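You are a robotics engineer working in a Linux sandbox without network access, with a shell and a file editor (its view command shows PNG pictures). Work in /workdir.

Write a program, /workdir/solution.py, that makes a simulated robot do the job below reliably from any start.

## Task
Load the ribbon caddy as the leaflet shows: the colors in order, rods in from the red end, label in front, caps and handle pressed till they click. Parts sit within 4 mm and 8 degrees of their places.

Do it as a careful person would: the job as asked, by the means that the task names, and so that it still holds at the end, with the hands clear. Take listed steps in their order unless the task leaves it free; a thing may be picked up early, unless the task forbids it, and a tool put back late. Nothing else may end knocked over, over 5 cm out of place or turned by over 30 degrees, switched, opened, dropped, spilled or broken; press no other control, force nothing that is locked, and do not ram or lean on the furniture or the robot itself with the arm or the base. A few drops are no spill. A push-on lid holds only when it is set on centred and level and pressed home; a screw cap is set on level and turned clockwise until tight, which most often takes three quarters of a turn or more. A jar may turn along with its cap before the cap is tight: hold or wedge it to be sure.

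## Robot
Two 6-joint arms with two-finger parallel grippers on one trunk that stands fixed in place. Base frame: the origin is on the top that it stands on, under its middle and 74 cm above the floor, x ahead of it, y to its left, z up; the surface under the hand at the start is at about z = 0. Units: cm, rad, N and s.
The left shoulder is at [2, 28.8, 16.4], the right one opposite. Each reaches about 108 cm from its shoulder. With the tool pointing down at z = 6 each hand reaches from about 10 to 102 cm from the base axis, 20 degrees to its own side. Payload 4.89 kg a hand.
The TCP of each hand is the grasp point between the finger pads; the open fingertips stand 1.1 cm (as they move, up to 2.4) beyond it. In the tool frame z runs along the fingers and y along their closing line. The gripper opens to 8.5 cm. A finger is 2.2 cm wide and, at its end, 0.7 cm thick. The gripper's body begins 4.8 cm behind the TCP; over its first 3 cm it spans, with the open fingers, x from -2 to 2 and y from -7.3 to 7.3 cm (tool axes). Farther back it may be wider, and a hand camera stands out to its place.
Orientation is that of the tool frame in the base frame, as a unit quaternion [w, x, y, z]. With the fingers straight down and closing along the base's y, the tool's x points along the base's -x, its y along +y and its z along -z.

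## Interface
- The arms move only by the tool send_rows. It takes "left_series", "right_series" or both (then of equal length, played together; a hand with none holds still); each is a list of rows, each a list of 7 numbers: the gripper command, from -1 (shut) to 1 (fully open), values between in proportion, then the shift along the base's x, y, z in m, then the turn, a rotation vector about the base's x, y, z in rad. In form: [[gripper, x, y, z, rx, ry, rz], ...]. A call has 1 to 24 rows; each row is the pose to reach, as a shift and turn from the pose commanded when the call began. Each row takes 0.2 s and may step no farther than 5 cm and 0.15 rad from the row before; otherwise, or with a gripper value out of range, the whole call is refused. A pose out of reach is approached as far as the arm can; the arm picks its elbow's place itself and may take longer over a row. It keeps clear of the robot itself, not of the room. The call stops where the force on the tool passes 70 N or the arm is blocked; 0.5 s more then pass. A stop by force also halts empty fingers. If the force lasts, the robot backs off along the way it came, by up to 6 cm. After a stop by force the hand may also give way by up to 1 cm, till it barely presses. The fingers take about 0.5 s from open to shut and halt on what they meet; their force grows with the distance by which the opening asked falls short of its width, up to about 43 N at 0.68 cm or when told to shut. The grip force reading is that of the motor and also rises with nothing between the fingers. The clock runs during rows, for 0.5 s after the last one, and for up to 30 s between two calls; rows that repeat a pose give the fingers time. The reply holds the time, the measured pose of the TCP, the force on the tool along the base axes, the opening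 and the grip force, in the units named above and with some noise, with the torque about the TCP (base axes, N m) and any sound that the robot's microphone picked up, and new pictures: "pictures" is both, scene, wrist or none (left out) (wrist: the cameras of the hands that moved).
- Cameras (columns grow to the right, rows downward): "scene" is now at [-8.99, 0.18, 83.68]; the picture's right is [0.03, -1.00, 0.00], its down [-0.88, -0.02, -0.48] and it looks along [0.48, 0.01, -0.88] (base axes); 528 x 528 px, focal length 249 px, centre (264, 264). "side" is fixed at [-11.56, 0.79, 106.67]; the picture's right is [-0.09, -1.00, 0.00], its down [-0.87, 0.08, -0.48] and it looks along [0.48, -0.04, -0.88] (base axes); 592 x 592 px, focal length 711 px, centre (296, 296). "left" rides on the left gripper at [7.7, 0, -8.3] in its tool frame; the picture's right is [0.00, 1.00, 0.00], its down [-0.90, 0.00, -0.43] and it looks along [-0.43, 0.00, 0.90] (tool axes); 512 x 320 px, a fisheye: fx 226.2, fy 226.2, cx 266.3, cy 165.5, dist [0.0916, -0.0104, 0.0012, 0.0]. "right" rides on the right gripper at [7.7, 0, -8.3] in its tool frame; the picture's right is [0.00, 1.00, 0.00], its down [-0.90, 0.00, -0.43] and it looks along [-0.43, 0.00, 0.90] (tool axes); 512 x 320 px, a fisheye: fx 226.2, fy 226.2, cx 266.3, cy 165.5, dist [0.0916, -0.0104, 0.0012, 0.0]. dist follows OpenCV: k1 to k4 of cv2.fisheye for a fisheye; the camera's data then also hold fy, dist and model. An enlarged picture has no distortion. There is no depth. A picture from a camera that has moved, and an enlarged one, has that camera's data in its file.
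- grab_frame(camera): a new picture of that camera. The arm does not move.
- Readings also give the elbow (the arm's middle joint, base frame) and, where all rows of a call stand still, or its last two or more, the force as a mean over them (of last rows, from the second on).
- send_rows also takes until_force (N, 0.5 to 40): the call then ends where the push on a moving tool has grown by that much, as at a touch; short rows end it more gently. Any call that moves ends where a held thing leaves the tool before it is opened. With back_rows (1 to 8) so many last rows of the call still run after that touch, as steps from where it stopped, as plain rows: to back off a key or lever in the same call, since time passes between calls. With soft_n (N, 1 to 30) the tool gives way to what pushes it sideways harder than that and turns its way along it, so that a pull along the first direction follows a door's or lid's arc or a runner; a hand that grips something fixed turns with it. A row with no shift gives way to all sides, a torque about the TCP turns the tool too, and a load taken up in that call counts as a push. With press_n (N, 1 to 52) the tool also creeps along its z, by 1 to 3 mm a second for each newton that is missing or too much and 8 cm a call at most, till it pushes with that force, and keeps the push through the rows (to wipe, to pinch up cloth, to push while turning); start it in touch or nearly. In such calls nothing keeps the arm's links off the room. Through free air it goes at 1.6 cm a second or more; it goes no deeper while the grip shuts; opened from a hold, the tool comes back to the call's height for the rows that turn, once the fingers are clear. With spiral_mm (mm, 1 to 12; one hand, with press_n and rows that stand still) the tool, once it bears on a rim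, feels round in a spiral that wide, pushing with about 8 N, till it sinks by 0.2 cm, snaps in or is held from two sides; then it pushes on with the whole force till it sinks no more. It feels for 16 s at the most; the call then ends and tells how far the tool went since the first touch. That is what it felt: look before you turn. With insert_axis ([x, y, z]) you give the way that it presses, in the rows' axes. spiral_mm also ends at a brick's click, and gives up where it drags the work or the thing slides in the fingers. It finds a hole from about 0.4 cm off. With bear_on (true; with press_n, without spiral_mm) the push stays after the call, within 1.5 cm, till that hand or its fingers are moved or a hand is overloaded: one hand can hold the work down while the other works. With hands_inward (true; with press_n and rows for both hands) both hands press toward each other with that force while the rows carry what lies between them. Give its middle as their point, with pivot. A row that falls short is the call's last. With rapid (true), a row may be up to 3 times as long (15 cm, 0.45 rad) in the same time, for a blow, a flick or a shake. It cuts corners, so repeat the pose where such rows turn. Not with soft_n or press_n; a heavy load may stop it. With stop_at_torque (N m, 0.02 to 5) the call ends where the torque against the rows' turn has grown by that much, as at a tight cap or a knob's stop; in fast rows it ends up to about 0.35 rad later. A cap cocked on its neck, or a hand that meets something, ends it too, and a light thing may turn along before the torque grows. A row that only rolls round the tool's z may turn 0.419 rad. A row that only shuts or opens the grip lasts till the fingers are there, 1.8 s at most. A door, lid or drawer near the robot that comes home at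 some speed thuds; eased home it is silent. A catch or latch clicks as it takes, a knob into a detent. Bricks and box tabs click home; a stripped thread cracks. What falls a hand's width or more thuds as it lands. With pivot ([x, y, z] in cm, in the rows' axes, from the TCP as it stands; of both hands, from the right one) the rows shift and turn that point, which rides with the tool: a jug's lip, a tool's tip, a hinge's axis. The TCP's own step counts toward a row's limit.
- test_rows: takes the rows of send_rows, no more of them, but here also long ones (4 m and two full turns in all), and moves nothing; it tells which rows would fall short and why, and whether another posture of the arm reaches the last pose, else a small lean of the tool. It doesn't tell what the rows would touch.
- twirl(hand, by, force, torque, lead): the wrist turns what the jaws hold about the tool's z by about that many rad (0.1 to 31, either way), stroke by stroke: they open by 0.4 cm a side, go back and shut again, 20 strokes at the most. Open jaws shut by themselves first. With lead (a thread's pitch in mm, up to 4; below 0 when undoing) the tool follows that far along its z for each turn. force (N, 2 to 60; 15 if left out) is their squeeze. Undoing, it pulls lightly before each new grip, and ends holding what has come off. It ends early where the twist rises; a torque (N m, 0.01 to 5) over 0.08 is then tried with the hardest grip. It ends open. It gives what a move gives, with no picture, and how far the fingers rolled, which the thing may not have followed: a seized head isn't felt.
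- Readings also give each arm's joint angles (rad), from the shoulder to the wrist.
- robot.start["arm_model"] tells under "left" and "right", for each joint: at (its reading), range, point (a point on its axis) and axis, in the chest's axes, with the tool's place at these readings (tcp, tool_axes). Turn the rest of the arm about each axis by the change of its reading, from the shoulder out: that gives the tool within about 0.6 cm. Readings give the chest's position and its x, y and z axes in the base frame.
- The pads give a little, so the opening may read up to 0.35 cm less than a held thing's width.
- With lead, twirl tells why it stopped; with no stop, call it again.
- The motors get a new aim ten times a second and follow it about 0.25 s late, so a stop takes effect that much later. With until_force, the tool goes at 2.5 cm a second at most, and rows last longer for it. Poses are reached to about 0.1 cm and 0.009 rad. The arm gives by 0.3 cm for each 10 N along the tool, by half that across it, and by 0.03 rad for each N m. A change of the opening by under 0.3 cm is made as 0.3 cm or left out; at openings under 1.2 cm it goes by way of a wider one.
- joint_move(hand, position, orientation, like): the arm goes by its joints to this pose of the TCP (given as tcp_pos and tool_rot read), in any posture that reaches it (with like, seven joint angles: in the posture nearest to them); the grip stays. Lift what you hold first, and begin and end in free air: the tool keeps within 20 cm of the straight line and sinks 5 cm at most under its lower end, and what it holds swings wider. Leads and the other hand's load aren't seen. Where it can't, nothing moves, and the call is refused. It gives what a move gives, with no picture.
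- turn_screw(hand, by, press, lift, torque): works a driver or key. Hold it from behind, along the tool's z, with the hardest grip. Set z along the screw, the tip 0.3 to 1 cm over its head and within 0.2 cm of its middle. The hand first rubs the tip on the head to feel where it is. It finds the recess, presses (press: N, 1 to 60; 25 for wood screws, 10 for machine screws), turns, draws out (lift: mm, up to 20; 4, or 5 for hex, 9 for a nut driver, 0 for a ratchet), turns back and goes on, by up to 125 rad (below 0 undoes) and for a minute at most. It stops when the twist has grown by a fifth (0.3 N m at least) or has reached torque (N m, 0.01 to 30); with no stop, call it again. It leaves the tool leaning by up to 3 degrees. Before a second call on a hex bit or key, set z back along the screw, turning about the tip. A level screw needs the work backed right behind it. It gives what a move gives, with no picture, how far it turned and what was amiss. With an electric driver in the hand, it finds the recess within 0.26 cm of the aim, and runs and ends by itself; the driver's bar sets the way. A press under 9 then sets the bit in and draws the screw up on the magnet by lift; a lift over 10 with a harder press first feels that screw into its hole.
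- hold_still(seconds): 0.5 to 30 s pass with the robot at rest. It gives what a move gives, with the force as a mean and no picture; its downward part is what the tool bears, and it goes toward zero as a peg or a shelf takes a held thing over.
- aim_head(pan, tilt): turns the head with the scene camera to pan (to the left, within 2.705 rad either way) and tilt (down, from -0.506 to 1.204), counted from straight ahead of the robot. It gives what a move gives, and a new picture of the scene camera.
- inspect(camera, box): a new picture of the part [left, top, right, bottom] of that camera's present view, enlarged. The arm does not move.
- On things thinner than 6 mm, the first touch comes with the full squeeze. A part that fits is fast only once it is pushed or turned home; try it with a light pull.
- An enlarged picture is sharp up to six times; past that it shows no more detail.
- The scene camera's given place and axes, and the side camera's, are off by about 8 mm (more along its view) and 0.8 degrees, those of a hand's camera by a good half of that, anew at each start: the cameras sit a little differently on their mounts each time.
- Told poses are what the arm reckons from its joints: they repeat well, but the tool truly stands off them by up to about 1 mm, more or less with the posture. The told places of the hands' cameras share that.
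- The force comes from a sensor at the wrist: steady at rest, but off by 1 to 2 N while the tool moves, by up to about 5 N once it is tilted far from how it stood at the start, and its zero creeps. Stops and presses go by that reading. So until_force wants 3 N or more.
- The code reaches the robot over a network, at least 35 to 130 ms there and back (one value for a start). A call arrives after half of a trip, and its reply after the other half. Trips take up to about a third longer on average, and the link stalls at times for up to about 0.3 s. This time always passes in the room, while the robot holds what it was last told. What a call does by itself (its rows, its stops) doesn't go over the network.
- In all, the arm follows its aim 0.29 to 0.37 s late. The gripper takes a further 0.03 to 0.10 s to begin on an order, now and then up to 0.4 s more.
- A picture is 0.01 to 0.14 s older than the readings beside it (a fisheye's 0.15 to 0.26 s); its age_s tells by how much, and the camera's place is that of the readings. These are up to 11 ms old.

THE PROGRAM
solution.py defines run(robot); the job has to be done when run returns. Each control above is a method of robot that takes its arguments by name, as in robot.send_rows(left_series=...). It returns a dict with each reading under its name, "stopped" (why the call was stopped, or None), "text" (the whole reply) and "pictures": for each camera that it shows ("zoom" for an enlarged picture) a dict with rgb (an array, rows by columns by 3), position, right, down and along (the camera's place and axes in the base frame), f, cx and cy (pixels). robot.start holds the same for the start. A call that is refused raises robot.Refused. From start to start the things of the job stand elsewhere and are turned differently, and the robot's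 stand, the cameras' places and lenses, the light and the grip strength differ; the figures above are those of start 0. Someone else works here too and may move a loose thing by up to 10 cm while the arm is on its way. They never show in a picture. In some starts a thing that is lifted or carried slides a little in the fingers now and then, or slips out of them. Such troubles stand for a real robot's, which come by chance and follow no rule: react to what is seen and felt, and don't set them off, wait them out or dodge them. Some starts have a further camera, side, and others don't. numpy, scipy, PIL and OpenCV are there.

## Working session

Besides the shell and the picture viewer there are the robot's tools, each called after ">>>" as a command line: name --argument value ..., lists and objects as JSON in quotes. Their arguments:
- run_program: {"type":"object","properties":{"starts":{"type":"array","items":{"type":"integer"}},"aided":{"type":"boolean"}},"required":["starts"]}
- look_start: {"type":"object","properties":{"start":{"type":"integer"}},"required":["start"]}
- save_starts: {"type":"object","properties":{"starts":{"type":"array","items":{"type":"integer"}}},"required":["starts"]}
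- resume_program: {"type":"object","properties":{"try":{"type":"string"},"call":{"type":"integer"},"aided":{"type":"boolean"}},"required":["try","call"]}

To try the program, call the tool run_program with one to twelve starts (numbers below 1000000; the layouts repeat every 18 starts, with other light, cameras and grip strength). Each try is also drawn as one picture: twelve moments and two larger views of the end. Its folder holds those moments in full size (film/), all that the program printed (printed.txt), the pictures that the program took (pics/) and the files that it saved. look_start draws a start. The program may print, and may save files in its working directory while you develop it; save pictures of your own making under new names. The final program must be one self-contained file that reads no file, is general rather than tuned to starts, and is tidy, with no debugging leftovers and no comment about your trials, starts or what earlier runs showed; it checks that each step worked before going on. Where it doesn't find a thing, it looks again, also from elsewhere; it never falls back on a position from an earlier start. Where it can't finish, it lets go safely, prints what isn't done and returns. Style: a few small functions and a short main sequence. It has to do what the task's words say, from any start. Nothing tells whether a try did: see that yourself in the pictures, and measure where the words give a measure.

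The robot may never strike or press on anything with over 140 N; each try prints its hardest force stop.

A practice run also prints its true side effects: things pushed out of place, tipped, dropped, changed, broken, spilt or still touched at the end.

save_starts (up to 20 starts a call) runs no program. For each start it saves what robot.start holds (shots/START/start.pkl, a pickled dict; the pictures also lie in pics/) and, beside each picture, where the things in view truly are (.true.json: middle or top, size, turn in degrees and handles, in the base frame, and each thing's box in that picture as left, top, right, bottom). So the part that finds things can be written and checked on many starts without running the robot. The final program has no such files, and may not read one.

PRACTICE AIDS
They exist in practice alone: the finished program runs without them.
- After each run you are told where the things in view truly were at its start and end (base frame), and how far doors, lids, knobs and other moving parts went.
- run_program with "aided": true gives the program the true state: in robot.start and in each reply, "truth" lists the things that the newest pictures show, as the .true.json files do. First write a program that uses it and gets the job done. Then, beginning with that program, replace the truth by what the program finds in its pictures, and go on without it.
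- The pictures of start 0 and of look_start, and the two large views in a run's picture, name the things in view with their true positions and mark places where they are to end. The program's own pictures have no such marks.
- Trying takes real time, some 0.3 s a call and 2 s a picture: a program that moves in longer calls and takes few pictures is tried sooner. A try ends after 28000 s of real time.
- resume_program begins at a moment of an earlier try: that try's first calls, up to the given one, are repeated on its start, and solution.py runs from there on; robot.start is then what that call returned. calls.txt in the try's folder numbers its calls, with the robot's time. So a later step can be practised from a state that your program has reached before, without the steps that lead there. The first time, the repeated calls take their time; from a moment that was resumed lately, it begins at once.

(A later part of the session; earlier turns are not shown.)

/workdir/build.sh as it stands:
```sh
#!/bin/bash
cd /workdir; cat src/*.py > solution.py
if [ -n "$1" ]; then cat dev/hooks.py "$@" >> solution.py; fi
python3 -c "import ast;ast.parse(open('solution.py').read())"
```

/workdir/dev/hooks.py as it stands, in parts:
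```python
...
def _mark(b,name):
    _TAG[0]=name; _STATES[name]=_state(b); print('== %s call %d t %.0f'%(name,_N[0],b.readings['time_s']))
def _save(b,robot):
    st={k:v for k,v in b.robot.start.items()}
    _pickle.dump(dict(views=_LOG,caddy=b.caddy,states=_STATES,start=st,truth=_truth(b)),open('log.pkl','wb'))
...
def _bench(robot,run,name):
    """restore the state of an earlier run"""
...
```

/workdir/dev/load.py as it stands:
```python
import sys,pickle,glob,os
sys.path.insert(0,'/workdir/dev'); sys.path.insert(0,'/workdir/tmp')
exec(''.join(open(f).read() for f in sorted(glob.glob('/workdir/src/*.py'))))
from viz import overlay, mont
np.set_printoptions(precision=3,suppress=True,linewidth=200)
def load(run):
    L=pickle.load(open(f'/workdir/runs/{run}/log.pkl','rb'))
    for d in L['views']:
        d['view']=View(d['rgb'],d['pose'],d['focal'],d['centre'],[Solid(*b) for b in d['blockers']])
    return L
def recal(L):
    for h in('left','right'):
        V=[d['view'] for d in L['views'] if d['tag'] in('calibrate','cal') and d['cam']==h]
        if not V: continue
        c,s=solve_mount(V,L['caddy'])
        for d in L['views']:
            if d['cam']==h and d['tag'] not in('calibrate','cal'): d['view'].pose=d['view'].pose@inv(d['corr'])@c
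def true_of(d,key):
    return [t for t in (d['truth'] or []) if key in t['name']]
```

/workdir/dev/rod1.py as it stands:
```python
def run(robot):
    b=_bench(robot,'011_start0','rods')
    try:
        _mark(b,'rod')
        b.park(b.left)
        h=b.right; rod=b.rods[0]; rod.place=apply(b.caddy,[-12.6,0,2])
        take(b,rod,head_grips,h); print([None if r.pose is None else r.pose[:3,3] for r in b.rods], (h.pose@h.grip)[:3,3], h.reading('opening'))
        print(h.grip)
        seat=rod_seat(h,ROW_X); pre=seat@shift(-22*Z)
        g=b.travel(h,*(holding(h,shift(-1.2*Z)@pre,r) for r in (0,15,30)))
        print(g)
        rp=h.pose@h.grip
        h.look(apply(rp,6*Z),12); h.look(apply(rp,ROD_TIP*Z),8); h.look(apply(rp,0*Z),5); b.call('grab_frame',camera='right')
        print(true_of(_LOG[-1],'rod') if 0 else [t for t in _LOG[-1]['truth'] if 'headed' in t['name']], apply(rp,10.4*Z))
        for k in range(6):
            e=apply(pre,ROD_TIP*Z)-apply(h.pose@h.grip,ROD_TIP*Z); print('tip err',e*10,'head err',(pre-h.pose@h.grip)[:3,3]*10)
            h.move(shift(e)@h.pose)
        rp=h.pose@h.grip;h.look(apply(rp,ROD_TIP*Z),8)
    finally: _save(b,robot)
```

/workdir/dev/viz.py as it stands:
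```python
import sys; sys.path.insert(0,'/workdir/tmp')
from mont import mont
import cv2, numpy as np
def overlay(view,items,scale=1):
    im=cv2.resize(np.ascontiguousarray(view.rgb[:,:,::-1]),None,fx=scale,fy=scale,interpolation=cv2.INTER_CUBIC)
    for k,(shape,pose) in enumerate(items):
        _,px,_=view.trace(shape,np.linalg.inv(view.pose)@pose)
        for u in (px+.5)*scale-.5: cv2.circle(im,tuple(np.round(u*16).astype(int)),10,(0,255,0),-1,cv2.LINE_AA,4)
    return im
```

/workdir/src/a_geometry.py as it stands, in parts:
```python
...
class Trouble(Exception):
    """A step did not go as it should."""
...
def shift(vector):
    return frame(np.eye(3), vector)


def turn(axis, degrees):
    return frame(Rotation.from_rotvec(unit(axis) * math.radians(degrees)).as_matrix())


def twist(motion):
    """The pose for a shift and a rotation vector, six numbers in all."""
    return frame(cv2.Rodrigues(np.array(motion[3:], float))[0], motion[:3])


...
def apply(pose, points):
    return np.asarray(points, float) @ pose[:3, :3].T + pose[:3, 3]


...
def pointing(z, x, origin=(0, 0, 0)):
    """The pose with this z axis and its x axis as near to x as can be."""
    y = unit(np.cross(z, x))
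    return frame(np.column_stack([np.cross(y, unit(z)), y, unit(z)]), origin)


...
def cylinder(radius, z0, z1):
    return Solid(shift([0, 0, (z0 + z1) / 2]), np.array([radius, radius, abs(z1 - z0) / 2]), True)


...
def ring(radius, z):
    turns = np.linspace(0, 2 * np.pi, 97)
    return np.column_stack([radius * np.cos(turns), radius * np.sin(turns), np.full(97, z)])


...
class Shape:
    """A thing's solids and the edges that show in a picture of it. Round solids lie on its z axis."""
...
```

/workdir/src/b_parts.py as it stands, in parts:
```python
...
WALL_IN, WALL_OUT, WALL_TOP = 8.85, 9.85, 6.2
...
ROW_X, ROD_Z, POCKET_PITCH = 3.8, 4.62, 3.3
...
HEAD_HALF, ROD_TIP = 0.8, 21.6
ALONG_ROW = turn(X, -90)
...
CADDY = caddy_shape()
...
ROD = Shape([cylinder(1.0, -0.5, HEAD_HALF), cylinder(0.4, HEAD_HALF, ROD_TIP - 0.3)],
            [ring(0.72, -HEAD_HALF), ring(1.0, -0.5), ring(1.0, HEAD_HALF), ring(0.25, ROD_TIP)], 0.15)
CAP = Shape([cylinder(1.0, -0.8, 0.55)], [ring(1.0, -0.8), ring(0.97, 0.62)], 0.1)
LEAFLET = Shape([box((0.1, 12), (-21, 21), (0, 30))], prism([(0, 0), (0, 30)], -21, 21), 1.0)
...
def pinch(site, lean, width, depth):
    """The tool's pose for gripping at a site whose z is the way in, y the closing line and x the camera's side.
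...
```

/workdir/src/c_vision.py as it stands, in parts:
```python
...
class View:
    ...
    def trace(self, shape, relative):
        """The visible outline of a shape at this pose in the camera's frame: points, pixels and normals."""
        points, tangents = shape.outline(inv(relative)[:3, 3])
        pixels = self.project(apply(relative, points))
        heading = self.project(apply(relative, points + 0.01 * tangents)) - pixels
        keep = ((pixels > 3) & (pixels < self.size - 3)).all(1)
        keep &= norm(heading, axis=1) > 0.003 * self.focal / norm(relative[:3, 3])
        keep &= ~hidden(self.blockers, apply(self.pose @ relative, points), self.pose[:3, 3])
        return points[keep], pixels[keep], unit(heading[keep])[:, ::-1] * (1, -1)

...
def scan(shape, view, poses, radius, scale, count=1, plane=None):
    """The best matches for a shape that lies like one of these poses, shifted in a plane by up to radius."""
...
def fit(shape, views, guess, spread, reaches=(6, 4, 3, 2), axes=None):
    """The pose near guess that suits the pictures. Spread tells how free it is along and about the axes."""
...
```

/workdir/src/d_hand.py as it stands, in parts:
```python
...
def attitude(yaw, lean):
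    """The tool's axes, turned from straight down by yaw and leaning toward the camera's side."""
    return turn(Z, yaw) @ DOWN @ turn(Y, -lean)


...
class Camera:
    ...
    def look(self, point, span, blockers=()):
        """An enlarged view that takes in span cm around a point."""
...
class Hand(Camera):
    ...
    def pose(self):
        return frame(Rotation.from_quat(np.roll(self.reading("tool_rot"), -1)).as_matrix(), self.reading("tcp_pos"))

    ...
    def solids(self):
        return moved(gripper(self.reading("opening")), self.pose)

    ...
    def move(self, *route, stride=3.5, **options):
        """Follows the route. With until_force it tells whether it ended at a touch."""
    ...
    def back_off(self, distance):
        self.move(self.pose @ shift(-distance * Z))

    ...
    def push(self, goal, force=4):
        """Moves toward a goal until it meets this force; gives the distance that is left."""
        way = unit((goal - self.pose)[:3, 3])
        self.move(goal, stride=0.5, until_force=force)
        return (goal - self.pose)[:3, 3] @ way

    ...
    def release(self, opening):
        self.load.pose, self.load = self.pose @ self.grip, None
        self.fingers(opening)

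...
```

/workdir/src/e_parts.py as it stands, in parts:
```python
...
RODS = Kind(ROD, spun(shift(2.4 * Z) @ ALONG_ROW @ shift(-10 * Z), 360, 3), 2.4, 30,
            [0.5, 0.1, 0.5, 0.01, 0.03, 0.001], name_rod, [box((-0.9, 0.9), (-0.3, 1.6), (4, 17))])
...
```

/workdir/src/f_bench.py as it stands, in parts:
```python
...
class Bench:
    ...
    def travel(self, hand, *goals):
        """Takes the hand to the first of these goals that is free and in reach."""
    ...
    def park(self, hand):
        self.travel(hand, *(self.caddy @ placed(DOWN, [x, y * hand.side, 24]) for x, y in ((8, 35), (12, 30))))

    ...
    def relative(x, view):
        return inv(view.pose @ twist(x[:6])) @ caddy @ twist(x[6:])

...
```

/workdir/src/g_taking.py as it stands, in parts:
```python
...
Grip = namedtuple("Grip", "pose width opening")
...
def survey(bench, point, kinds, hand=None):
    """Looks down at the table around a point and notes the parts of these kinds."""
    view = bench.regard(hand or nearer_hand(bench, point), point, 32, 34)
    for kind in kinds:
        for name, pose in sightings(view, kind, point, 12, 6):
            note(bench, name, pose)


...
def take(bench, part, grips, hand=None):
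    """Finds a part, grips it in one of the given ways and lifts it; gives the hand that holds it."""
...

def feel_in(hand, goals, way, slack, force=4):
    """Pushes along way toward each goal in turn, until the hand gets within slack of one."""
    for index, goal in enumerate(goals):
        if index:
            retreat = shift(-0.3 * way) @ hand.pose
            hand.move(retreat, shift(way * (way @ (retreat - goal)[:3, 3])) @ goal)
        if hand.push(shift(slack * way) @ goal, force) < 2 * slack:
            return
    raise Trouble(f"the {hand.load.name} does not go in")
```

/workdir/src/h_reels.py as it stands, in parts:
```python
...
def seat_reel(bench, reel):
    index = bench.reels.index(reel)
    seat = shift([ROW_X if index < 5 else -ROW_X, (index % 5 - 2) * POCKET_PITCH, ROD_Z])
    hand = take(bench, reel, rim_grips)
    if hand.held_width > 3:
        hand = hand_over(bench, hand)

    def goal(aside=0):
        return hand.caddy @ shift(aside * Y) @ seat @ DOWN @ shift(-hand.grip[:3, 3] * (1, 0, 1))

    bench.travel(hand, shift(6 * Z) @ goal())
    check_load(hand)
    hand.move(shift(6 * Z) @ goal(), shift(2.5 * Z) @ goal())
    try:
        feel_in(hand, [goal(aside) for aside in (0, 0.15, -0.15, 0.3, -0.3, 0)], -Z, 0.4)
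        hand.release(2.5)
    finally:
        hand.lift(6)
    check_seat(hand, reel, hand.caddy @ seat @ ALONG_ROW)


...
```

```bash
cd /workdir && sed -i 's|h=b.right; rod=b.rods\[0\]; rod.place=apply(b.caddy,\[-12.6,0,2\])|h=b.right; survey(b,apply(b.caddy,[-12.6,0,2]),[RODS]); b.rods.sort(key=lambda r:-r.pose[0,3]); rod=b.rods[0]|' dev/rod1.py && ./build.sh dev/rod1.py
```

```text
(no output)
```

>>> resume_program --try "011_start0" --call 353 --aided true

```text
start 0: the program ran to its end; ended at 507 s after 28 calls; force stops 0; side effects: rc rod0 is still touched; picture: runs/014_start0/film.png
truly, at the start (base frame, cm): purple satin reel middle [28.0, -19.7, 1.7], turned -90.0 degrees; blue satin reel middle [29.0, 15.3, 1.7], turned 73.0 degrees; green satin reel middle [30.9, -34.4, 1.7], turned 121.0 degrees; yellow satin reel middle [37.0, 13.8, 1.7], turned -90.0 degrees; black satin reel middle [39.3, -22.6, 1.7], turned 45.0 degrees; white satin reel middle [14.7, 28.5, 1.7], turned 116.0 degrees; pink satin reel middle [40.7, -31.3, 1.7], turned -138.0 degrees; red satin reel middle [36.6, 30.7, 1.4], turned -134.0 degrees; orange satin reel middle [25.4, -26.2, 1.7], turned -87.0 degrees; brown satin reel middle [43.3, 22.6, 1.4], turned -171.0 degrees; red headed rod middle [18.6, -2.9, 2.4], turned -180.0 degrees; red headed rod middle [15.0, -2.9, 2.4], turned -180.0 degrees; caddy label middle [18.0, -20.2, 2.8], turned -90.0 degrees; white rod cap middle [18.0, 12.3, 1.6], turned -90.0 degrees; white rod cap middle [17.0, 17.0, 1.6], turned 149.0 degrees; caddy handle middle [39.7, -2.7, 1.5], turned -90.0 degrees
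truly, at the end (base frame, cm): purple satin reel middle [33.3, 3.9, 4.6], turned 0.0 degrees; blue satin reel middle [33.3, 0.6, 4.6], turned 0.0 degrees; green satin reel middle [33.3, -2.7, 4.6], turned -180.0 degrees; yellow satin reel middle [33.3, -6.0, 4.6], turned -180.0 degrees; black satin reel middle [33.3, -9.3, 4.6], turned 0.0 degrees; white satin reel middle [25.7, 3.9, 4.6], turned 0.0 degrees; pink satin reel middle [25.7, 0.5, 4.6], turned -180.0 degrees; red satin reel middle [25.7, -2.7, 4.6], turned -180.0 degrees; orange satin reel middle [25.7, -6.0, 4.6], turned 0.0 degrees; brown satin reel middle [25.7, -9.3, 4.6], turned -180.0 degrees; red headed rod middle [33.3, -25.2, 4.8], turned 179.0 degrees; red headed rod middle [15.1, -2.9, 2.4], turned 179.0 degrees; caddy label middle [18.0, -20.2, 2.8], turned -90.0 degrees; white rod cap middle [18.0, 12.3, 1.6], turned -90.0 degrees; white rod cap middle [17.0, 17.0, 1.6], turned 149.0 degrees; caddy handle middle [39.7, -2.7, 1.5], turned -90.0 degrees
== rod call 353 t 471
  [365] push right left 0.03 F [-2.2  1.7 -0.5]
[None, array([ 14.9 , -13.51,   2.45])] [ 18.53 -13.17   7.21] 1.97
[[-0.06  0.37 -0.93 -0.07]
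 [-0.98 -0.17 -0.    0.  ]
 [-0.16  0.91  0.37  2.02]
 [ 0.    0.    0.    1.  ]]
[[  0.    -1.    -0.    33.25]
 [ -0.93  -0.01   0.37 -36.22]
 [ -0.37   0.    -0.93   5.43]
 [  0.     0.     0.     1.  ]]
[{'name': 'red headed rod', 'centre': [33.4, -25.1, 3.7], 'size': [2.0, 2.0, 22.4], 'yaw': 179.0, 'tilt': 90, 'foot_top_z': [2.4, 5.1]}, {'name': 'red headed rod', 'centre': [15.1, -2.9, 2.4], 'size': [2.0, 2.0, 22.4], 'yaw': 179.0, 'tilt': 90, 'foot_top_z': [1.2, 3.6]}] [ 33.3  -24.93   3.62]
tip err [-1.12 -0.73 11.56] head err [-0.24 -0.73 11.54]
tip err [-0.03  0.46 -0.3 ] head err [ 1.15  0.46 -0.26]
tip err [-0.03 -0.54  0.8 ] head err [ 1.15 -0.54  0.84]
tip err [-0.13  0.36 -0.4 ] head err [ 1.05  0.36 -0.36]
tip err [-0.13  0.26 -0.4 ] head err [ 1.05  0.26 -0.36]
tip err [ 0.17 -0.54 -0.1 ] head err [ 1.35 -0.54 -0.06]
```

```bash
cd /workdir && cat > tmp/t5.py <<'E'
exec(open('/workdir/dev/load.py').read())
L=load('014_start0'); D=L['views'][-4:]
ims=[]
for d in D:
    v=d['view']; v.blockers=[]; print(v.focal,v.rgb.shape)
    ims.append(cv2.resize(overlay(v,[(ROD,d['tools']['right']@d['grips']['right']),(CADDY,d['caddy'])]),(512,512)))
f=cv2.imread(sorted(glob.glob('runs/014_start0/pics/*right.png'))[-1]); print(f.shape)
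cv2.imwrite('tmp/a.png',np.vstack([np.hstack(ims[:3]),np.hstack([ims[3],cv2.resize(f,(1024,640))[128:]])]))
E
python3 tmp/t5.py
```

```text
681.2 (512, 512, 3)
1106.9 (512, 512, 3)
1237.7 (512, 512, 3)
1106.9 (512, 512, 3)
(320, 512, 3)
```

View /workdir/tmp/a.png

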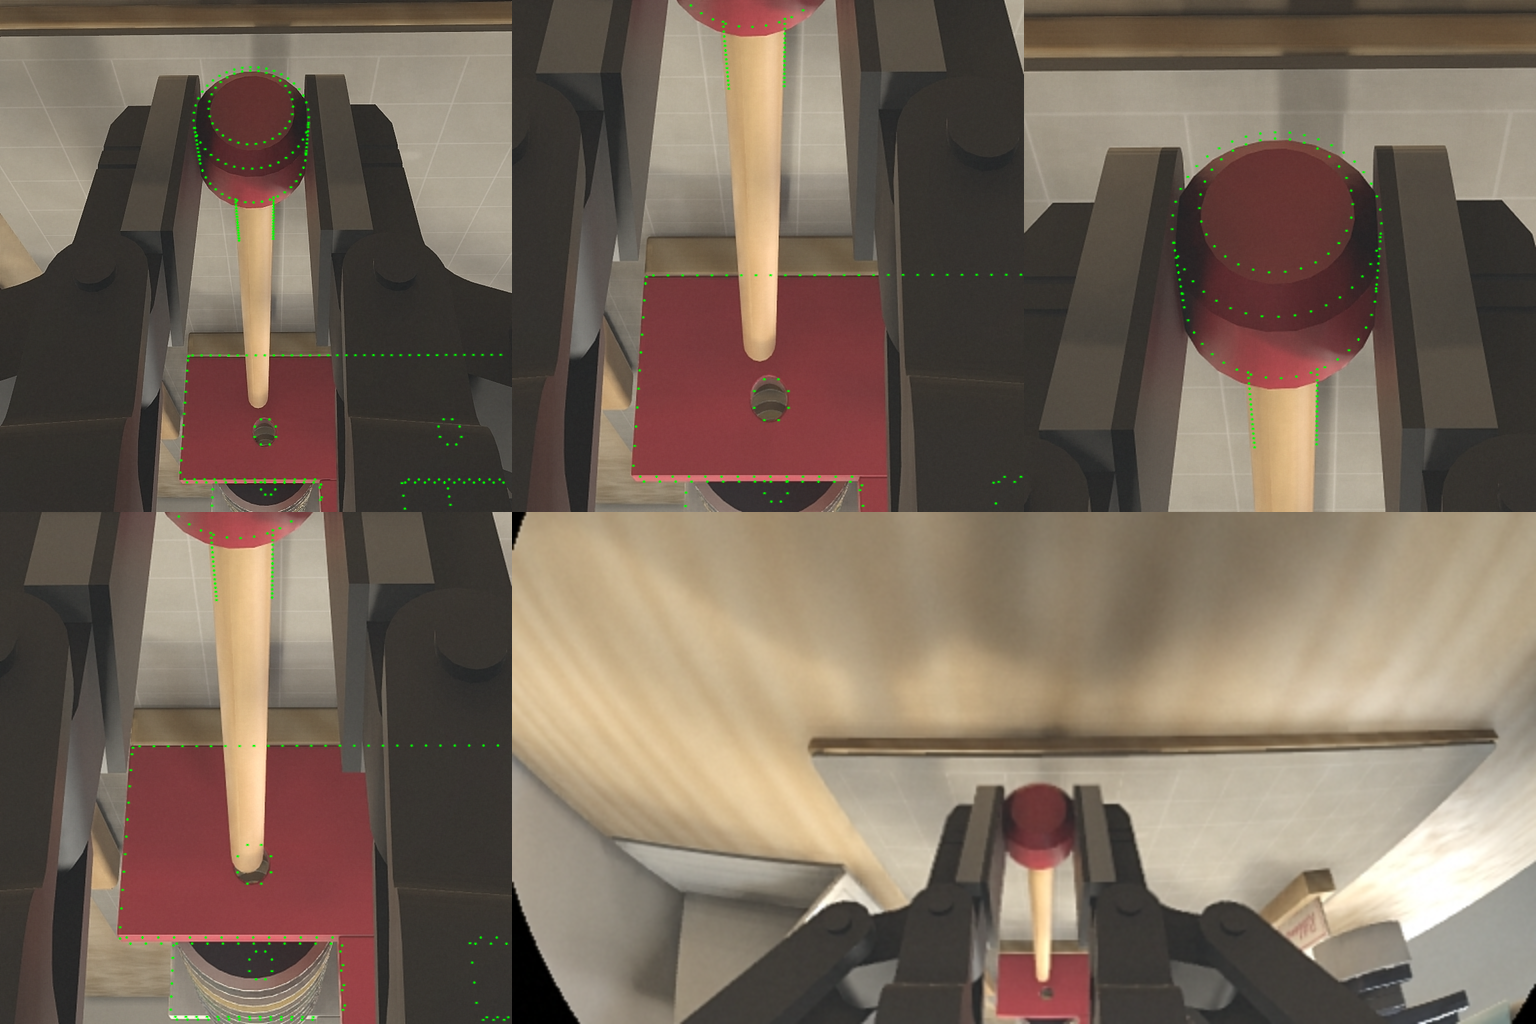

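```bash
cd /workdir && python3 - <<'E'
p='src/c_vision.py'; s=open(p).read()
s=s.replace("keep &= norm(heading, axis=1) > 0.003 * self.focal / norm(relative[:3, 3])","keep &= norm(heading, axis=1) > 0.001 * self.focal / norm(relative[:3, 3])")
s+='''

def locate(shape, view, guess, radius, spread):
    """The shape's pose where the view shows it within radius of a guess that has the right attitude."""
    origin = guess[:3, 3]
    rough = scan(shape, view, [guess], radius, 0.04, plane=pointing(view.pose[:3, 3] - origin, view.pose[:3, 0], origin))
    return fit(shape, [view], rough[0].pose, spread, (4, 3, 2))
'''
open(p,'w').write(s)
p='src/b_parts.py'; s=open(p).read()
s=s.replace("CAP = Shape(","ROD_HEAD = Shape(ROD.solids[:1], [ring(0.72, -HEAD_HALF), ring(1.0, -0.5), ring(1.0, HEAD_HALF)], 0.1)\nROD_END = Shape([cylinder(0.39, -4, -0.3)], [ring(0.39, -0.3)], 0.05)\nCAP = Shape(")
open(p,'w').write(s)
E
cat > tmp/t5.py <<'E'
exec(open('/workdir/dev/load.py').read())
L=load('014_start0'); D=L['views'][-4:]
ims=[]
for d in D[:2]+D[3:]:
    v=d['view']; rod=d['tools']['right']@d['grips']['right']; print(len(v.blockers))
    h=locate(ROD_HEAD,v,rod,1,[.1,.1,.1,.001,.001,.001]); print('head',h.quality,(h.pose-rod)[:3,3])
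    tp=rod@shift(ROD_TIP*Z)
    t=locate(ROD_END,v,tp,3,[.3,.3,.001,.001,.001,.001]); print('tip',t.quality,(t.pose-tp)[:3,3])
    c=fit(CADDY,[v],d['caddy'],[.2,.001,.2,.0001,.0001,.0001]); print('caddy',c.quality,(c.pose-d['caddy'])[:3,3])
    ims.append(cv2.resize(overlay(v,[(ROD_HEAD,h.pose),(ROD_END,t.pose),(CADDY,c.pose)]),(512,512)))
cv2.imwrite('tmp/a.png',np.hstack(ims[:3]))
E
python3 tmp/t5.py
```

```text
19
head 0.6151617500636183 [-0.011 -0.022  0.123]
tip 0.8046469878646256 [0.151 0.028 0.177]
caddy 0.6018539272131421 [0.028 0.    0.025]
19
head 0.11390015835130662 [0.024 0.37  0.58 ]
tip 0.6973255148475133 [0.158 0.028 0.183]
caddy 0.5281976512641653 [ 0.044  0.    -0.013]
19
head 0.13802118355092274 [0.022 0.348 0.541]
tip 0.7057324183928751 [0.148 0.028 0.186]
caddy 0.5525812459352037 [ 0.062  0.    -0.042]
```

View /workdir/tmp/a.png

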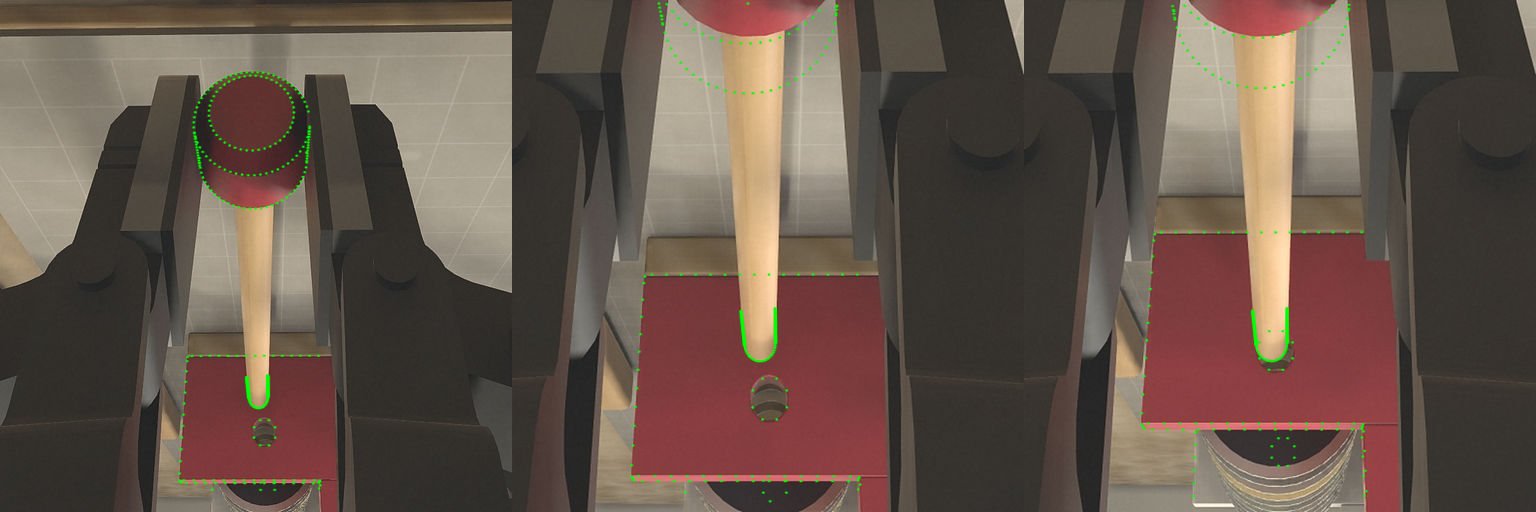

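```bash
cd /workdir && python3 - <<'E'
p='src/c_vision.py'; s=open(p).read()
a=s.index("def locate(")
s=s[:a]+'''def locate(shape, view, guess, radius, depth=0.001):
    """Finds a round shape that is seen roughly end on, within radius of the guess's axis."""
    plane = pointing(guess[:3, 2] * apply(inv(guess), view.pose[:3, 3])[2], guess[:3, 0], guess[:3, 3])
    rough = scan(shape, view, [guess], radius, 0.04, plane=plane)[0].pose
    return fit(shape, [view], rough, [0.2, 0.2, depth, 0.001, 0.001, 0.001], (4, 3, 2))
'''
open(p,'w').write(s)
p='src/g_taking.py'; s=open(p).read()
a=s.index("def feel_in(")
s=s[:a]+'''def around(pitch, rings):
    """Offsets in a plane that cover it evenly, the smallest first."""
    marks = range(-rings, rings + 1)
    spots = [pitch * np.array([a + b / 2, b * 0.866, 0]) for a in marks for b in marks if abs(a + b) <= rings]
    return sorted(spots, key=lambda spot: (round(norm(spot), 2), math.atan2(spot[1], spot[0])))


def feel_in(hand, goals, way, slack, force=4):
    """Pushes toward each goal in turn, until the hand gets within slack of one. Way is in the tool's axes."""
    for goal in goals:
        left = way @ (inv(hand.pose) @ goal)[:3, 3]
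        hand.move(hand.pose @ shift(-0.3 * way), goal @ shift(-(left + 0.3) * way))
        if hand.push(goal @ shift(slack * way), force) < 2 * slack:
            return
    raise Trouble(f"the {hand.load.name} does not go in")
'''
open(p,'w').write(s)
p='src/h_reels.py'; s=open(p).read()
s=s.replace("0.3, -0.3, 0)], -Z, 0.4)","0.3, -0.3, 0)], Z, 0.4)")
open(p,'w').write(s)
E
cat > src/i_rods.py <<'E'


# ---------------------------------------------------------------- rods

def head_grips(hand, pose):
    """The ways to take a lying rod by its head, so that the camera looks along it."""
    for roll in (0, -10, 10, -20, 20):
        site = pointing(-Z, -pose[:3, 2], apply(pose, -0.5 * Z)) @ turn(X, roll)
        yield Grip(pinch(site, 22, 2, 0.95), 2, 2.9)


def rod_seat(index):
    return shift([ROW_X * (1 - 2 * index), -WALL_OUT - HEAD_HALF, ROD_Z]) @ ALONG_ROW


def sight_rod(hand):
    """Looks along the held rod and corrects where it sits in the hand; gives the caddy's pose in the same view."""
    rod = hand.pose @ hand.grip
    view = hand.look(apply(rod, 6 * Z), 12)
    head = locate(ROD_HEAD, view, rod, 1, depth=0.2)
    tip = locate(ROD_END, view, head.pose @ shift(ROD_TIP * Z), 3)
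    print("sight", head.quality, tip.quality, (head.pose - rod)[:3, 3], tip.pose[:3, 3] - apply(rod, ROD_TIP * Z))
    if min(head.quality, tip.quality) < 0.35:
        raise Trouble("the rod is not clear in the hand")
    seen = pointing((tip.pose - head.pose)[:3, 3], -hand.pose[:3, 1], head.pose[:3, 3])
    hand.grip = inv(hand.pose) @ seen
    return fit(CADDY, [view], hand.caddy, [0.2, 0.001, 0.2, 0.0001, 0.0001, 0.0001]).pose


def seat_rod(bench, rod):
    hand = take(bench, rod, head_grips, bench.right)
    seat = rod_seat(bench.rods.index(rod))
    hand.grip = pointing(hand.grip[:3, 2], -Y, hand.grip[:3, 3])
    starts = [shift(-1.2 * Z) @ hand.caddy @ seat @ turn(Z, roll) @ shift(-23 * Z) for roll in (0, 12, 24)]
    bench.travel(hand, *(start @ inv(hand.grip) for start in starts))
    caddy = sight_rod(hand)
    print("caddy", (caddy - hand.caddy)[:3, 3])
    seat = pointing(caddy[:3, 1], (hand.pose @ hand.grip)[:3, 0], (caddy @ seat)[:3, 3])
    to_tool, way, hole = inv(hand.grip), hand.grip[:3, 2], shift((HEAD_HALF + 0.5) * Z)
    feel_in(hand, [seat @ shift(aside - 20 * Z) @ to_tool for aside in around(0.25, 2)], way, 0.4)
    feel_in(hand, [seat @ hole @ twist([0, 0, 0, *aside / 19]) @ inv(hole) @ to_tool for aside in around(0.3, 2)], way, 0.3, 7)
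    hand.release(2.9)
    hand.back_off(5)
    rod.pose, rod.seated = seat, True
E
cat > dev/rod1.py <<'E'
def run(robot):
    b=_bench(robot,'011_start0','rods')
    try:
        _mark(b,'rod')
        b.park(b.left)
        survey(b,apply(b.caddy,[-12.6,0,2]),[RODS]); b.rods.sort(key=lambda r:-r.pose[0,3]); b.parts[10:12]=b.rods
        for r in b.rods: _mark(b,'rod%d'%b.rods.index(r)); seat_rod(b,r)
        _mark(b,'caps')
    finally: _save(b,robot)
E
./build.sh dev/rod1.py
```

```text
(no output)
```

>>> resume_program --try "011_start0" --call 353 --aided true

```text
start 0: the program ran to its end; ended at 552 s after 46 calls; force stops 0; side effects: none; picture: runs/015_start0/film.png
truly, at the start (base frame, cm): purple satin reel middle [28.0, -19.7, 1.7], turned -90.0 degrees; blue satin reel middle [29.0, 15.3, 1.7], turned 73.0 degrees; green satin reel middle [30.9, -34.4, 1.7], turned 121.0 degrees; yellow satin reel middle [37.0, 13.8, 1.7], turned -90.0 degrees; black satin reel middle [39.3, -22.6, 1.7], turned 45.0 degrees; white satin reel middle [14.7, 28.5, 1.7], turned 116.0 degrees; pink satin reel middle [40.7, -31.3, 1.7], turned -138.0 degrees; red satin reel middle [36.6, 30.7, 1.4], turned -134.0 degrees; orange satin reel middle [25.4, -26.2, 1.7], turned -87.0 degrees; brown satin reel middle [43.3, 22.6, 1.4], turned -171.0 degrees; red headed rod middle [18.6, -2.9, 2.4], turned -180.0 degrees; red headed rod middle [15.0, -2.9, 2.4], turned -180.0 degrees; caddy label middle [18.0, -20.2, 2.8], turned -90.0 degrees; white rod cap middle [18.0, 12.3, 1.6], turned -90.0 degrees; white rod cap middle [17.0, 17.0, 1.6], turned 149.0 degrees; caddy handle middle [39.7, -2.7, 1.5], turned -90.0 degrees
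truly, at the end (base frame, cm): purple satin reel middle [33.3, 4.4, 4.6], turned 0.0 degrees; blue satin reel middle [33.3, 1.0, 4.6], turned 0.0 degrees; green satin reel middle [33.3, -2.3, 4.6], turned 180.0 degrees; yellow satin reel middle [33.3, -5.6, 4.6], turned 180.0 degrees; black satin reel middle [33.3, -8.9, 4.6], turned 0.0 degrees; white satin reel middle [25.7, 4.4, 4.6], turned 0.0 degrees; pink satin reel middle [25.7, 1.0, 4.6], turned 180.0 degrees; red satin reel middle [25.7, -2.3, 4.6], turned 180.0 degrees; orange satin reel middle [25.7, -5.6, 4.6], turned 0.0 degrees; brown satin reel middle [25.7, -8.8, 4.6], turned 180.0 degrees; red headed rod middle [33.3, -2.8, 4.5], turned 180.0 degrees; red headed rod middle [25.7, -2.9, 4.5], turned -180.0 degrees; caddy label middle [18.0, -20.2, 2.8], turned -90.0 degrees; white rod cap middle [18.0, 12.3, 1.6], turned -90.0 degrees; white rod cap middle [17.0, 17.0, 1.6], turned 149.0 degrees; caddy handle middle [39.7, -2.7, 1.5], turned -90.0 degrees
== rod call 353 t 471
== rod0 call 359 t 480
  [365] push right left 0.29 F [-1.9  1.8 -0.2]
sight 0.5826862975705017 0.7863929989336776 [-0.01  0.01  0.1 ] [0.19 0.01 0.06]
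caddy [ 0.03  0.   -0.03]
  [373] push right left -0.02 F [-2.6  0.1 -0.7]
  [376] push right left 0.11 F [-2.7 -4.  -0.3]
== rod1 call 378 t 517
  [384] push right left 0.20 F [-1.8  1.9 -0.4]
sight 0.5607105742827153 0.7775900498028971 [ 0.02 -0.12  0.11] [ 0.33 -0.12  0.17]
caddy [ 0.11  0.   -0.03]
  [394] push right left 0.05 F [-2.3  1.4 -1.3]
  [397] push right left 0.03 F [-3.  -3.3 -1. ]
== caps call 399 t 552
```

```bash
cd /workdir && ls runs/015_start0 runs/015_start0/film; cat runs/015_start0/calls.txt | tr '\n' ';'; python3 - <<'E'
import pickle
L=pickle.load(open('/workdir/runs/015_start0/log.pkl','rb'))
for d in L['views']: print(d['call'],d['tag'],[(t['name'][:6],t['centre'],t['tilt']) for t in d['truth'] if t['name'].split()[0] in('black','brown','purple')])
print(L['truth'])
E
```

```text
runs/015_start0:
calls.txt
film
film.png
log.pkl
pics
printed.txt
solution.py

runs/015_start0/film:
00_471s.png
01_471s.png
02_500s.png
03_500s.png
04_500s.png
05_500s.png
06_527s.png
07_527s.png
08_527s.png
09_527s.png
10_552s.png
11_552s.png
1 0.1 s inspect;2 1.8 s inspect;3 2.0 s test_rows;4 5.1 s send_rows;5 5.1 s test_rows;6 7.8 s send_rows;7 7.8 s test_rows;8 10.7 s send_rows;9 10.8 s inspect;10 10.8 s test_rows;11 13.3 s send_rows;12 13.3 s inspect;13 13.4 s test_rows;14 15.5 s send_rows;15 15.5 s inspect;16 15.6 s test_rows;17 19.3 s send_rows;18 19.3 s inspect;19 19.4 s test_rows;20 24.3 s send_rows;21 25.9 s send_rows;22 26.0 s inspect;23 30.1 s test_rows;24 33.7 s send_rows;25 33.8 s inspect;26 34.4 s test_rows;27 36.6 s send_rows;28 36.7 s inspect;29 37.2 s test_rows;30 39.3 s send_rows;31 39.3 s inspect;32 39.9 s test_rows;33 42.2 s send_rows;34 42.2 s inspect;35 42.7 s test_rows;36 45.2 s send_rows;37 45.3 s test_rows;38 48.1 s send_rows;39 48.1 s inspect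;40 48.2 s test_rows;41 50.7 s send_rows;42 50.7 s inspect;43 50.8 s test_rows;44 52.9 s send_rows;45 52.9 s inspect;46 53.0 s test_rows;47 56.7 s send_rows;48 56.7 s inspect;49 56.9 s test_rows;50 61.8 s send_rows;51 63.5 s send_rows;52 63.5 s inspect;53 65.7 s test_rows;54 69.4 s send_rows;55 69.4 s inspect;56 70.0 s test_rows;57 72.3 s send_rows;58 72.3 s inspect;59 72.8 s test_rows;60 74.8 s send_rows;61 74.9 s inspect;62 75.5 s test_rows;63 78.0 s send_rows;64 78.0 s inspect;65 78.6 s test_rows;66 81.4 s send_rows;67 81.5 s test_rows;68 85.0 s send_rows;69 85.0 s inspect;70 85.2 s test_rows;71 86.8 s send_rows;72 90.7 s send_rows;73 91.8 s send_rows;74 93.4 s send_rows;75 94.7 s send_rows;76 94.8 s test_rows;77 97.4 s send_rows;78 97.4 s inspect;79 98.0 s test_rows;80 102.7 s send_rows;81 105.5 s send_rows;82 106.6 s send_rows;83 107.6 s send_rows;84 108.9 s send_rows;85 109.0 s test_rows;86 112.3 s send_rows;87 112.3 s inspect;88 113.8 s send_rows;89 115.7 s send_rows;90 117.1 s send_rows;91 118.4 s send_rows;92 118.4 s inspect;93 118.7 s test_rows;94 122.3 s send_rows;95 122.4 s inspect;96 122.5 s test_rows;97 124.2 s send_rows;98 128.1 s send_rows;99 129.1 s send_rows;100 130.8 s send_rows;101 132.0 s send_rows;102 132.1 s test_rows;103 134.8 s send_rows;104 134.8 s inspect;105 135.1 s test_rows;106 139.2 s send_rows;107 142.2 s send_rows;108 143.3 s send_rows;109 144.4 s send_rows;110 145.7 s send_rows;111 145.9 s test_rows;112 149.3 s send_rows;113 149.4 s inspect;114 150.8 s send_rows;115 152.8 s send_rows;116 153.8 s send_rows;117 155.1 s send_rows;118 155.1 s inspect;119 155.4 s test_rows;120 158.8 s send_rows;121 158.8 s inspect;122 159.0 s test_rows;123 160.4 s send_rows;124 164.3 s send_rows;125 165.3 s send_rows;126 167.0 s send_rows;127 168.2 s send_rows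;128 168.3 s test_rows;129 171.0 s send_rows;130 171.0 s inspect;131 171.3 s test_rows;132 175.4 s send_rows;133 178.2 s send_rows;134 179.3 s send_rows;135 180.8 s send_rows;136 182.0 s send_rows;137 182.2 s test_rows;138 185.4 s send_rows;139 185.4 s inspect;140 186.9 s send_rows;141 188.8 s send_rows;142 189.9 s send_rows;143 191.1 s send_rows;144 191.2 s inspect;145 191.4 s test_rows;146 195.1 s send_rows;147 195.1 s inspect;148 195.3 s test_rows;149 197.0 s send_rows;150 200.8 s send_rows;151 201.9 s send_rows;152 203.5 s send_rows;153 204.8 s send_rows;154 204.9 s test_rows;155 207.3 s send_rows;156 207.4 s inspect;157 207.8 s test_rows;158 211.9 s send_rows;159 214.7 s send_rows;160 215.8 s send_rows;161 216.8 s send_rows;162 218.1 s send_rows;163 218.2 s test_rows;164 221.7 s send_rows;165 221.7 s inspect;166 223.2 s send_rows;167 225.2 s send_rows;168 226.2 s send_rows;169 227.5 s send_rows;170 227.5 s inspect;171 227.8 s test_rows;172 231.5 s send_rows;173 231.5 s inspect;174 231.8 s test_rows;175 233.2 s send_rows;176 237.1 s send_rows;177 238.1 s send_rows;178 239.8 s send_rows;179 241.0 s send_rows;180 241.3 s test_rows;181 244.0 s send_rows;182 244.0 s inspect;183 244.4 s test_rows;184 248.5 s send_rows;185 251.5 s send_rows;186 252.6 s send_rows;187 253.6 s send_rows;188 254.8 s send_rows;189 255.1 s test_rows;190 258.7 s send_rows;191 258.8 s inspect;192 260.2 s send_rows;193 262.2 s send_rows;194 263.2 s send_rows;195 264.5 s send_rows;196 264.5 s inspect;197 264.7 s test_rows;198 267.7 s send_rows;199 267.8 s inspect;200 268.0 s test_rows;201 269.4 s send_rows;202 273.3 s send_rows;203 274.3 s send_rows;204 276.0 s send_rows;205 277.2 s send_rows;206 277.3 s test_rows;207 280.2 s send_rows;208 280.2 s inspect;209 280.5 s test_rows;210 284.6 s send_rows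;211 287.4 s send_rows;212 288.5 s send_rows;213 289.5 s send_rows;214 291.0 s send_rows;215 291.1 s test_rows;216 294.9 s send_rows;217 294.9 s inspect;218 296.4 s send_rows;219 298.1 s send_rows;220 299.4 s send_rows;221 300.9 s send_rows;222 301.9 s send_rows;223 303.1 s send_rows;224 303.2 s inspect;225 303.4 s test_rows;226 306.9 s send_rows;227 306.9 s inspect;228 307.2 s test_rows;229 308.6 s send_rows;230 312.5 s send_rows;231 313.5 s send_rows;232 315.2 s send_rows;233 316.4 s send_rows;234 316.5 s test_rows;235 319.2 s send_rows;236 319.2 s inspect;237 319.7 s test_rows;238 323.9 s send_rows;239 327.0 s send_rows;240 328.2 s send_rows;241 329.3 s send_rows;242 330.5 s send_rows;243 330.7 s test_rows;244 333.9 s send_rows;245 334.0 s inspect;246 335.4 s send_rows;247 337.4 s send_rows;248 338.4 s send_rows;249 339.6 s send_rows;250 339.7 s inspect;251 340.1 s test_rows;252 343.9 s send_rows;253 344.0 s inspect;254 344.1 s test_rows;255 345.8 s send_rows;256 349.7 s send_rows;257 350.7 s send_rows;258 352.4 s send_rows;259 353.6 s send_rows;260 353.7 s test_rows;261 355.9 s send_rows;262 356.0 s inspect;263 356.4 s test_rows;264 360.5 s send_rows;265 363.4 s send_rows;266 364.4 s send_rows;267 365.4 s send_rows;268 366.7 s send_rows;269 366.9 s test_rows;270 370.1 s send_rows;271 370.2 s inspect;272 371.7 s send_rows;273 373.6 s send_rows;274 374.7 s send_rows;275 375.9 s send_rows;276 376.0 s inspect;277 376.2 s test_rows;278 379.9 s send_rows;279 379.9 s inspect;280 380.1 s test_rows;281 382.1 s send_rows;282 386.0 s send_rows;283 387.0 s send_rows;284 388.7 s send_rows;285 389.9 s send_rows;286 390.0 s test_rows;287 392.7 s send_rows;288 392.7 s inspect;289 393.1 s test_rows;290 397.2 s send_rows;291 400.3 s send_rows;292 401.3 s send_rows;293 402.4 s send_rows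;294 403.8 s send_rows;295 404.1 s test_rows;296 407.5 s send_rows;297 407.6 s inspect;298 409.0 s send_rows;299 411.0 s send_rows;300 412.0 s send_rows;301 413.3 s send_rows;302 413.3 s inspect;303 415.7 s test_rows;304 415.8 s test_rows;305 416.2 s test_rows;306 416.4 s test_rows;307 416.5 s test_rows;308 416.6 s test_rows;309 416.7 s test_rows;310 416.8 s test_rows;311 416.9 s test_rows;312 417.0 s test_rows;313 417.3 s test_rows;314 417.5 s test_rows;315 417.6 s test_rows;316 420.0 s test_rows;317 424.3 s send_rows;318 424.3 s inspect;319 426.6 s test_rows;320 426.7 s test_rows;321 427.0 s test_rows;322 427.1 s test_rows;323 427.3 s test_rows;324 427.6 s test_rows;325 427.6 s test_rows;326 427.7 s test_rows;327 427.9 s test_rows;328 428.0 s test_rows;329 428.1 s test_rows;330 431.6 s test_rows;331 433.0 s send_rows;332 436.9 s send_rows;333 437.9 s send_rows;334 439.6 s send_rows;335 440.9 s send_rows;336 441.2 s test_rows;337 446.1 s send_rows;338 450.6 s send_rows;339 450.6 s inspect;340 450.9 s test_rows;341 454.9 s send_rows;342 458.0 s send_rows;343 459.1 s send_rows;344 460.1 s send_rows;345 461.3 s send_rows;346 461.5 s test_rows;347 465.1 s send_rows;348 465.2 s inspect;349 466.7 s send_rows;350 468.7 s send_rows;351 469.8 s send_rows;352 471.0 s send_rows;353 471.0 s inspect;354 471.5 s test_rows;355 476.3 s send_rows;356 478.0 s send_rows;357 478.1 s test_rows;358 480.1 s send_rows;359 480.2 s inspect;360 482.7 s test_rows;361 486.3 s send_rows;362 486.4 s inspect;363 487.1 s test_rows;364 488.6 s send_rows;365 492.2 s send_rows;366 493.3 s send_rows;367 494.3 s send_rows;368 495.6 s send_rows;369 495.7 s test_rows;370 499.6 s send_rows;371 499.6 s inspect;372 501.0 s send_rows;373 503.5 s send_rows;374 504.7 s send_rows;375 509.6 s send_rows;376 514.5 s send_rows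;377 515.9 s send_rows;378 517.2 s send_rows;379 517.9 s test_rows;380 520.1 s send_rows;381 520.1 s inspect;382 521.3 s test_rows;383 522.7 s send_rows;384 526.7 s send_rows;385 527.7 s send_rows;386 528.8 s send_rows;387 530.0 s send_rows;388 530.1 s test_rows;389 530.2 s test_rows;390 530.3 s test_rows;391 534.5 s send_rows;392 534.6 s inspect;393 536.0 s send_rows;394 538.5 s send_rows;395 539.7 s send_rows;396 544.6 s send_rows;397 549.4 s send_rows;398 550.9 s send_rows;399 552.1 s send_rows;359 regard [('purple', [33.3, 3.9, 4.6], 90), ('black ', [33.3, -9.3, 4.6], 90), ('brown ', [25.7, -9.3, 4.6], 90)]
362 examine [('purple', [33.3, 3.9, 4.6], 90), ('black ', [33.3, -9.3, 4.6], 90), ('brown ', [25.7, -9.3, 4.6], 90)]
371 sight_rod [('purple', [33.3, 3.9, 4.6], 90), ('black ', [33.3, -9.3, 4.6], 90), ('brown ', [25.7, -9.3, 4.6], 90)]
381 examine [('purple', [33.3, 4.2, 4.6], 90), ('black ', [33.3, -9.1, 4.6], 90), ('brown ', [25.7, -9.1, 4.6], 90)]
392 sight_rod [('purple', [33.3, 4.2, 4.6], 90), ('black ', [33.3, -9.1, 4.6], 90), ('brown ', [25.7, -9.1, 4.6], 90)]
[{'name': 'purple satin reel', 'centre': [33.3, 4.4, 4.6], 'size': [5.0, 5.0, 1.8], 'yaw': 0.0, 'tilt': 90, 'foot_top_z': [1.5, 7.7]}, {'name': 'blue satin reel', 'centre': [33.3, 1.0, 4.6], 'size': [5.0, 5.0, 1.8], 'yaw': 0.0, 'tilt': 90, 'foot_top_z': [1.1, 8.1]}, {'name': 'green satin reel', 'centre': [33.3, -2.3, 4.6], 'size': [5.0, 5.0, 1.8], 'yaw': 180.0, 'tilt': 90, 'foot_top_z': [1.1, 8.1]}, {'name': 'yellow satin reel', 'centre': [33.3, -5.6, 4.6], 'size': [5.0, 5.0, 1.8], 'yaw': 180.0, 'tilt': 90, 'foot_top_z': [1.5, 7.7]}, {'name': 'black satin reel', 'centre': [33.3, -8.9, 4.6], 'size': [5.0, 5.0, 1.8], 'yaw': 0.0, 'tilt': 90, 'foot_top_z': [1.3, 7.8]}, {'name': 'white satin reel', 'centre':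 [25.7, 4.4, 4.6], 'size': [5.0, 5.0, 1.8], 'yaw': 0.0, 'tilt': 90, 'foot_top_z': [1.7, 7.4]}, {'name': 'pink satin reel', 'centre': [25.7, 1.0, 4.6], 'size': [5.0, 5.0, 1.8], 'yaw': 180.0, 'tilt': 90, 'foot_top_z': [1.1, 8.1]}, {'name': 'red satin reel', 'centre': [25.7, -2.3, 4.6], 'size': [5.0, 5.0, 1.8], 'yaw': 180.0, 'tilt': 90, 'foot_top_z': [1.2, 8.0]}, {'name': 'orange satin reel', 'centre': [25.7, -5.6, 4.6], 'size': [5.0, 5.0, 1.8], 'yaw': 0.0, 'tilt': 90, 'foot_top_z': [1.3, 7.8]}, {'name': 'brown satin reel', 'centre': [25.7, -8.8, 4.6], 'size': [5.0, 5.0, 1.8], 'yaw': 180.0, 'tilt': 90, 'foot_top_z': [1.3, 7.8]}, {'name': 'red headed rod', 'centre': [33.3, -2.8, 4.5], 'size': [2.0, 2.0, 22.4], 'yaw': 180.0, 'tilt': 90, 'foot_top_z': [3.3, 5.7]}, {'name': 'red headed rod', 'centre': [25.7, -2.9, 4.5], 'size': [2.0, 2.0, 22.4], 'yaw': -180.0, 'tilt': 90, 'foot_top_z': [3.3, 5.7]}, {'name': 'caddy label', 'centre': [18.0, -20.2, 2.8], 'size': [5.6, 0.2, 3.4], 'yaw': -90.0, 'tilt': 0, 'foot_top_z': [1.1, 4.5]}, {'name': 'white rod cap', 'centre': [18.0, 12.3, 1.6], 'size': [2.0, 2.0, 1.6], 'yaw': -90.0, 'tilt': 0, 'foot_top_z': [0.8, 2.4]}, {'name': 'white rod cap', 'centre': [17.0, 17.0, 1.6], 'size': [2.0, 2.0, 1.6], 'yaw': 149.0, 'tilt': 0, 'foot_top_z': [0.8, 2.4]}, {'name': 'caddy handle', 'centre': [39.7, -2.7, 1.5], 'size': [19.7, 1.6, 1.4], 'yaw': -90.0, 'tilt': 0, 'foot_top_z': [0.8, 2.2]}]
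```

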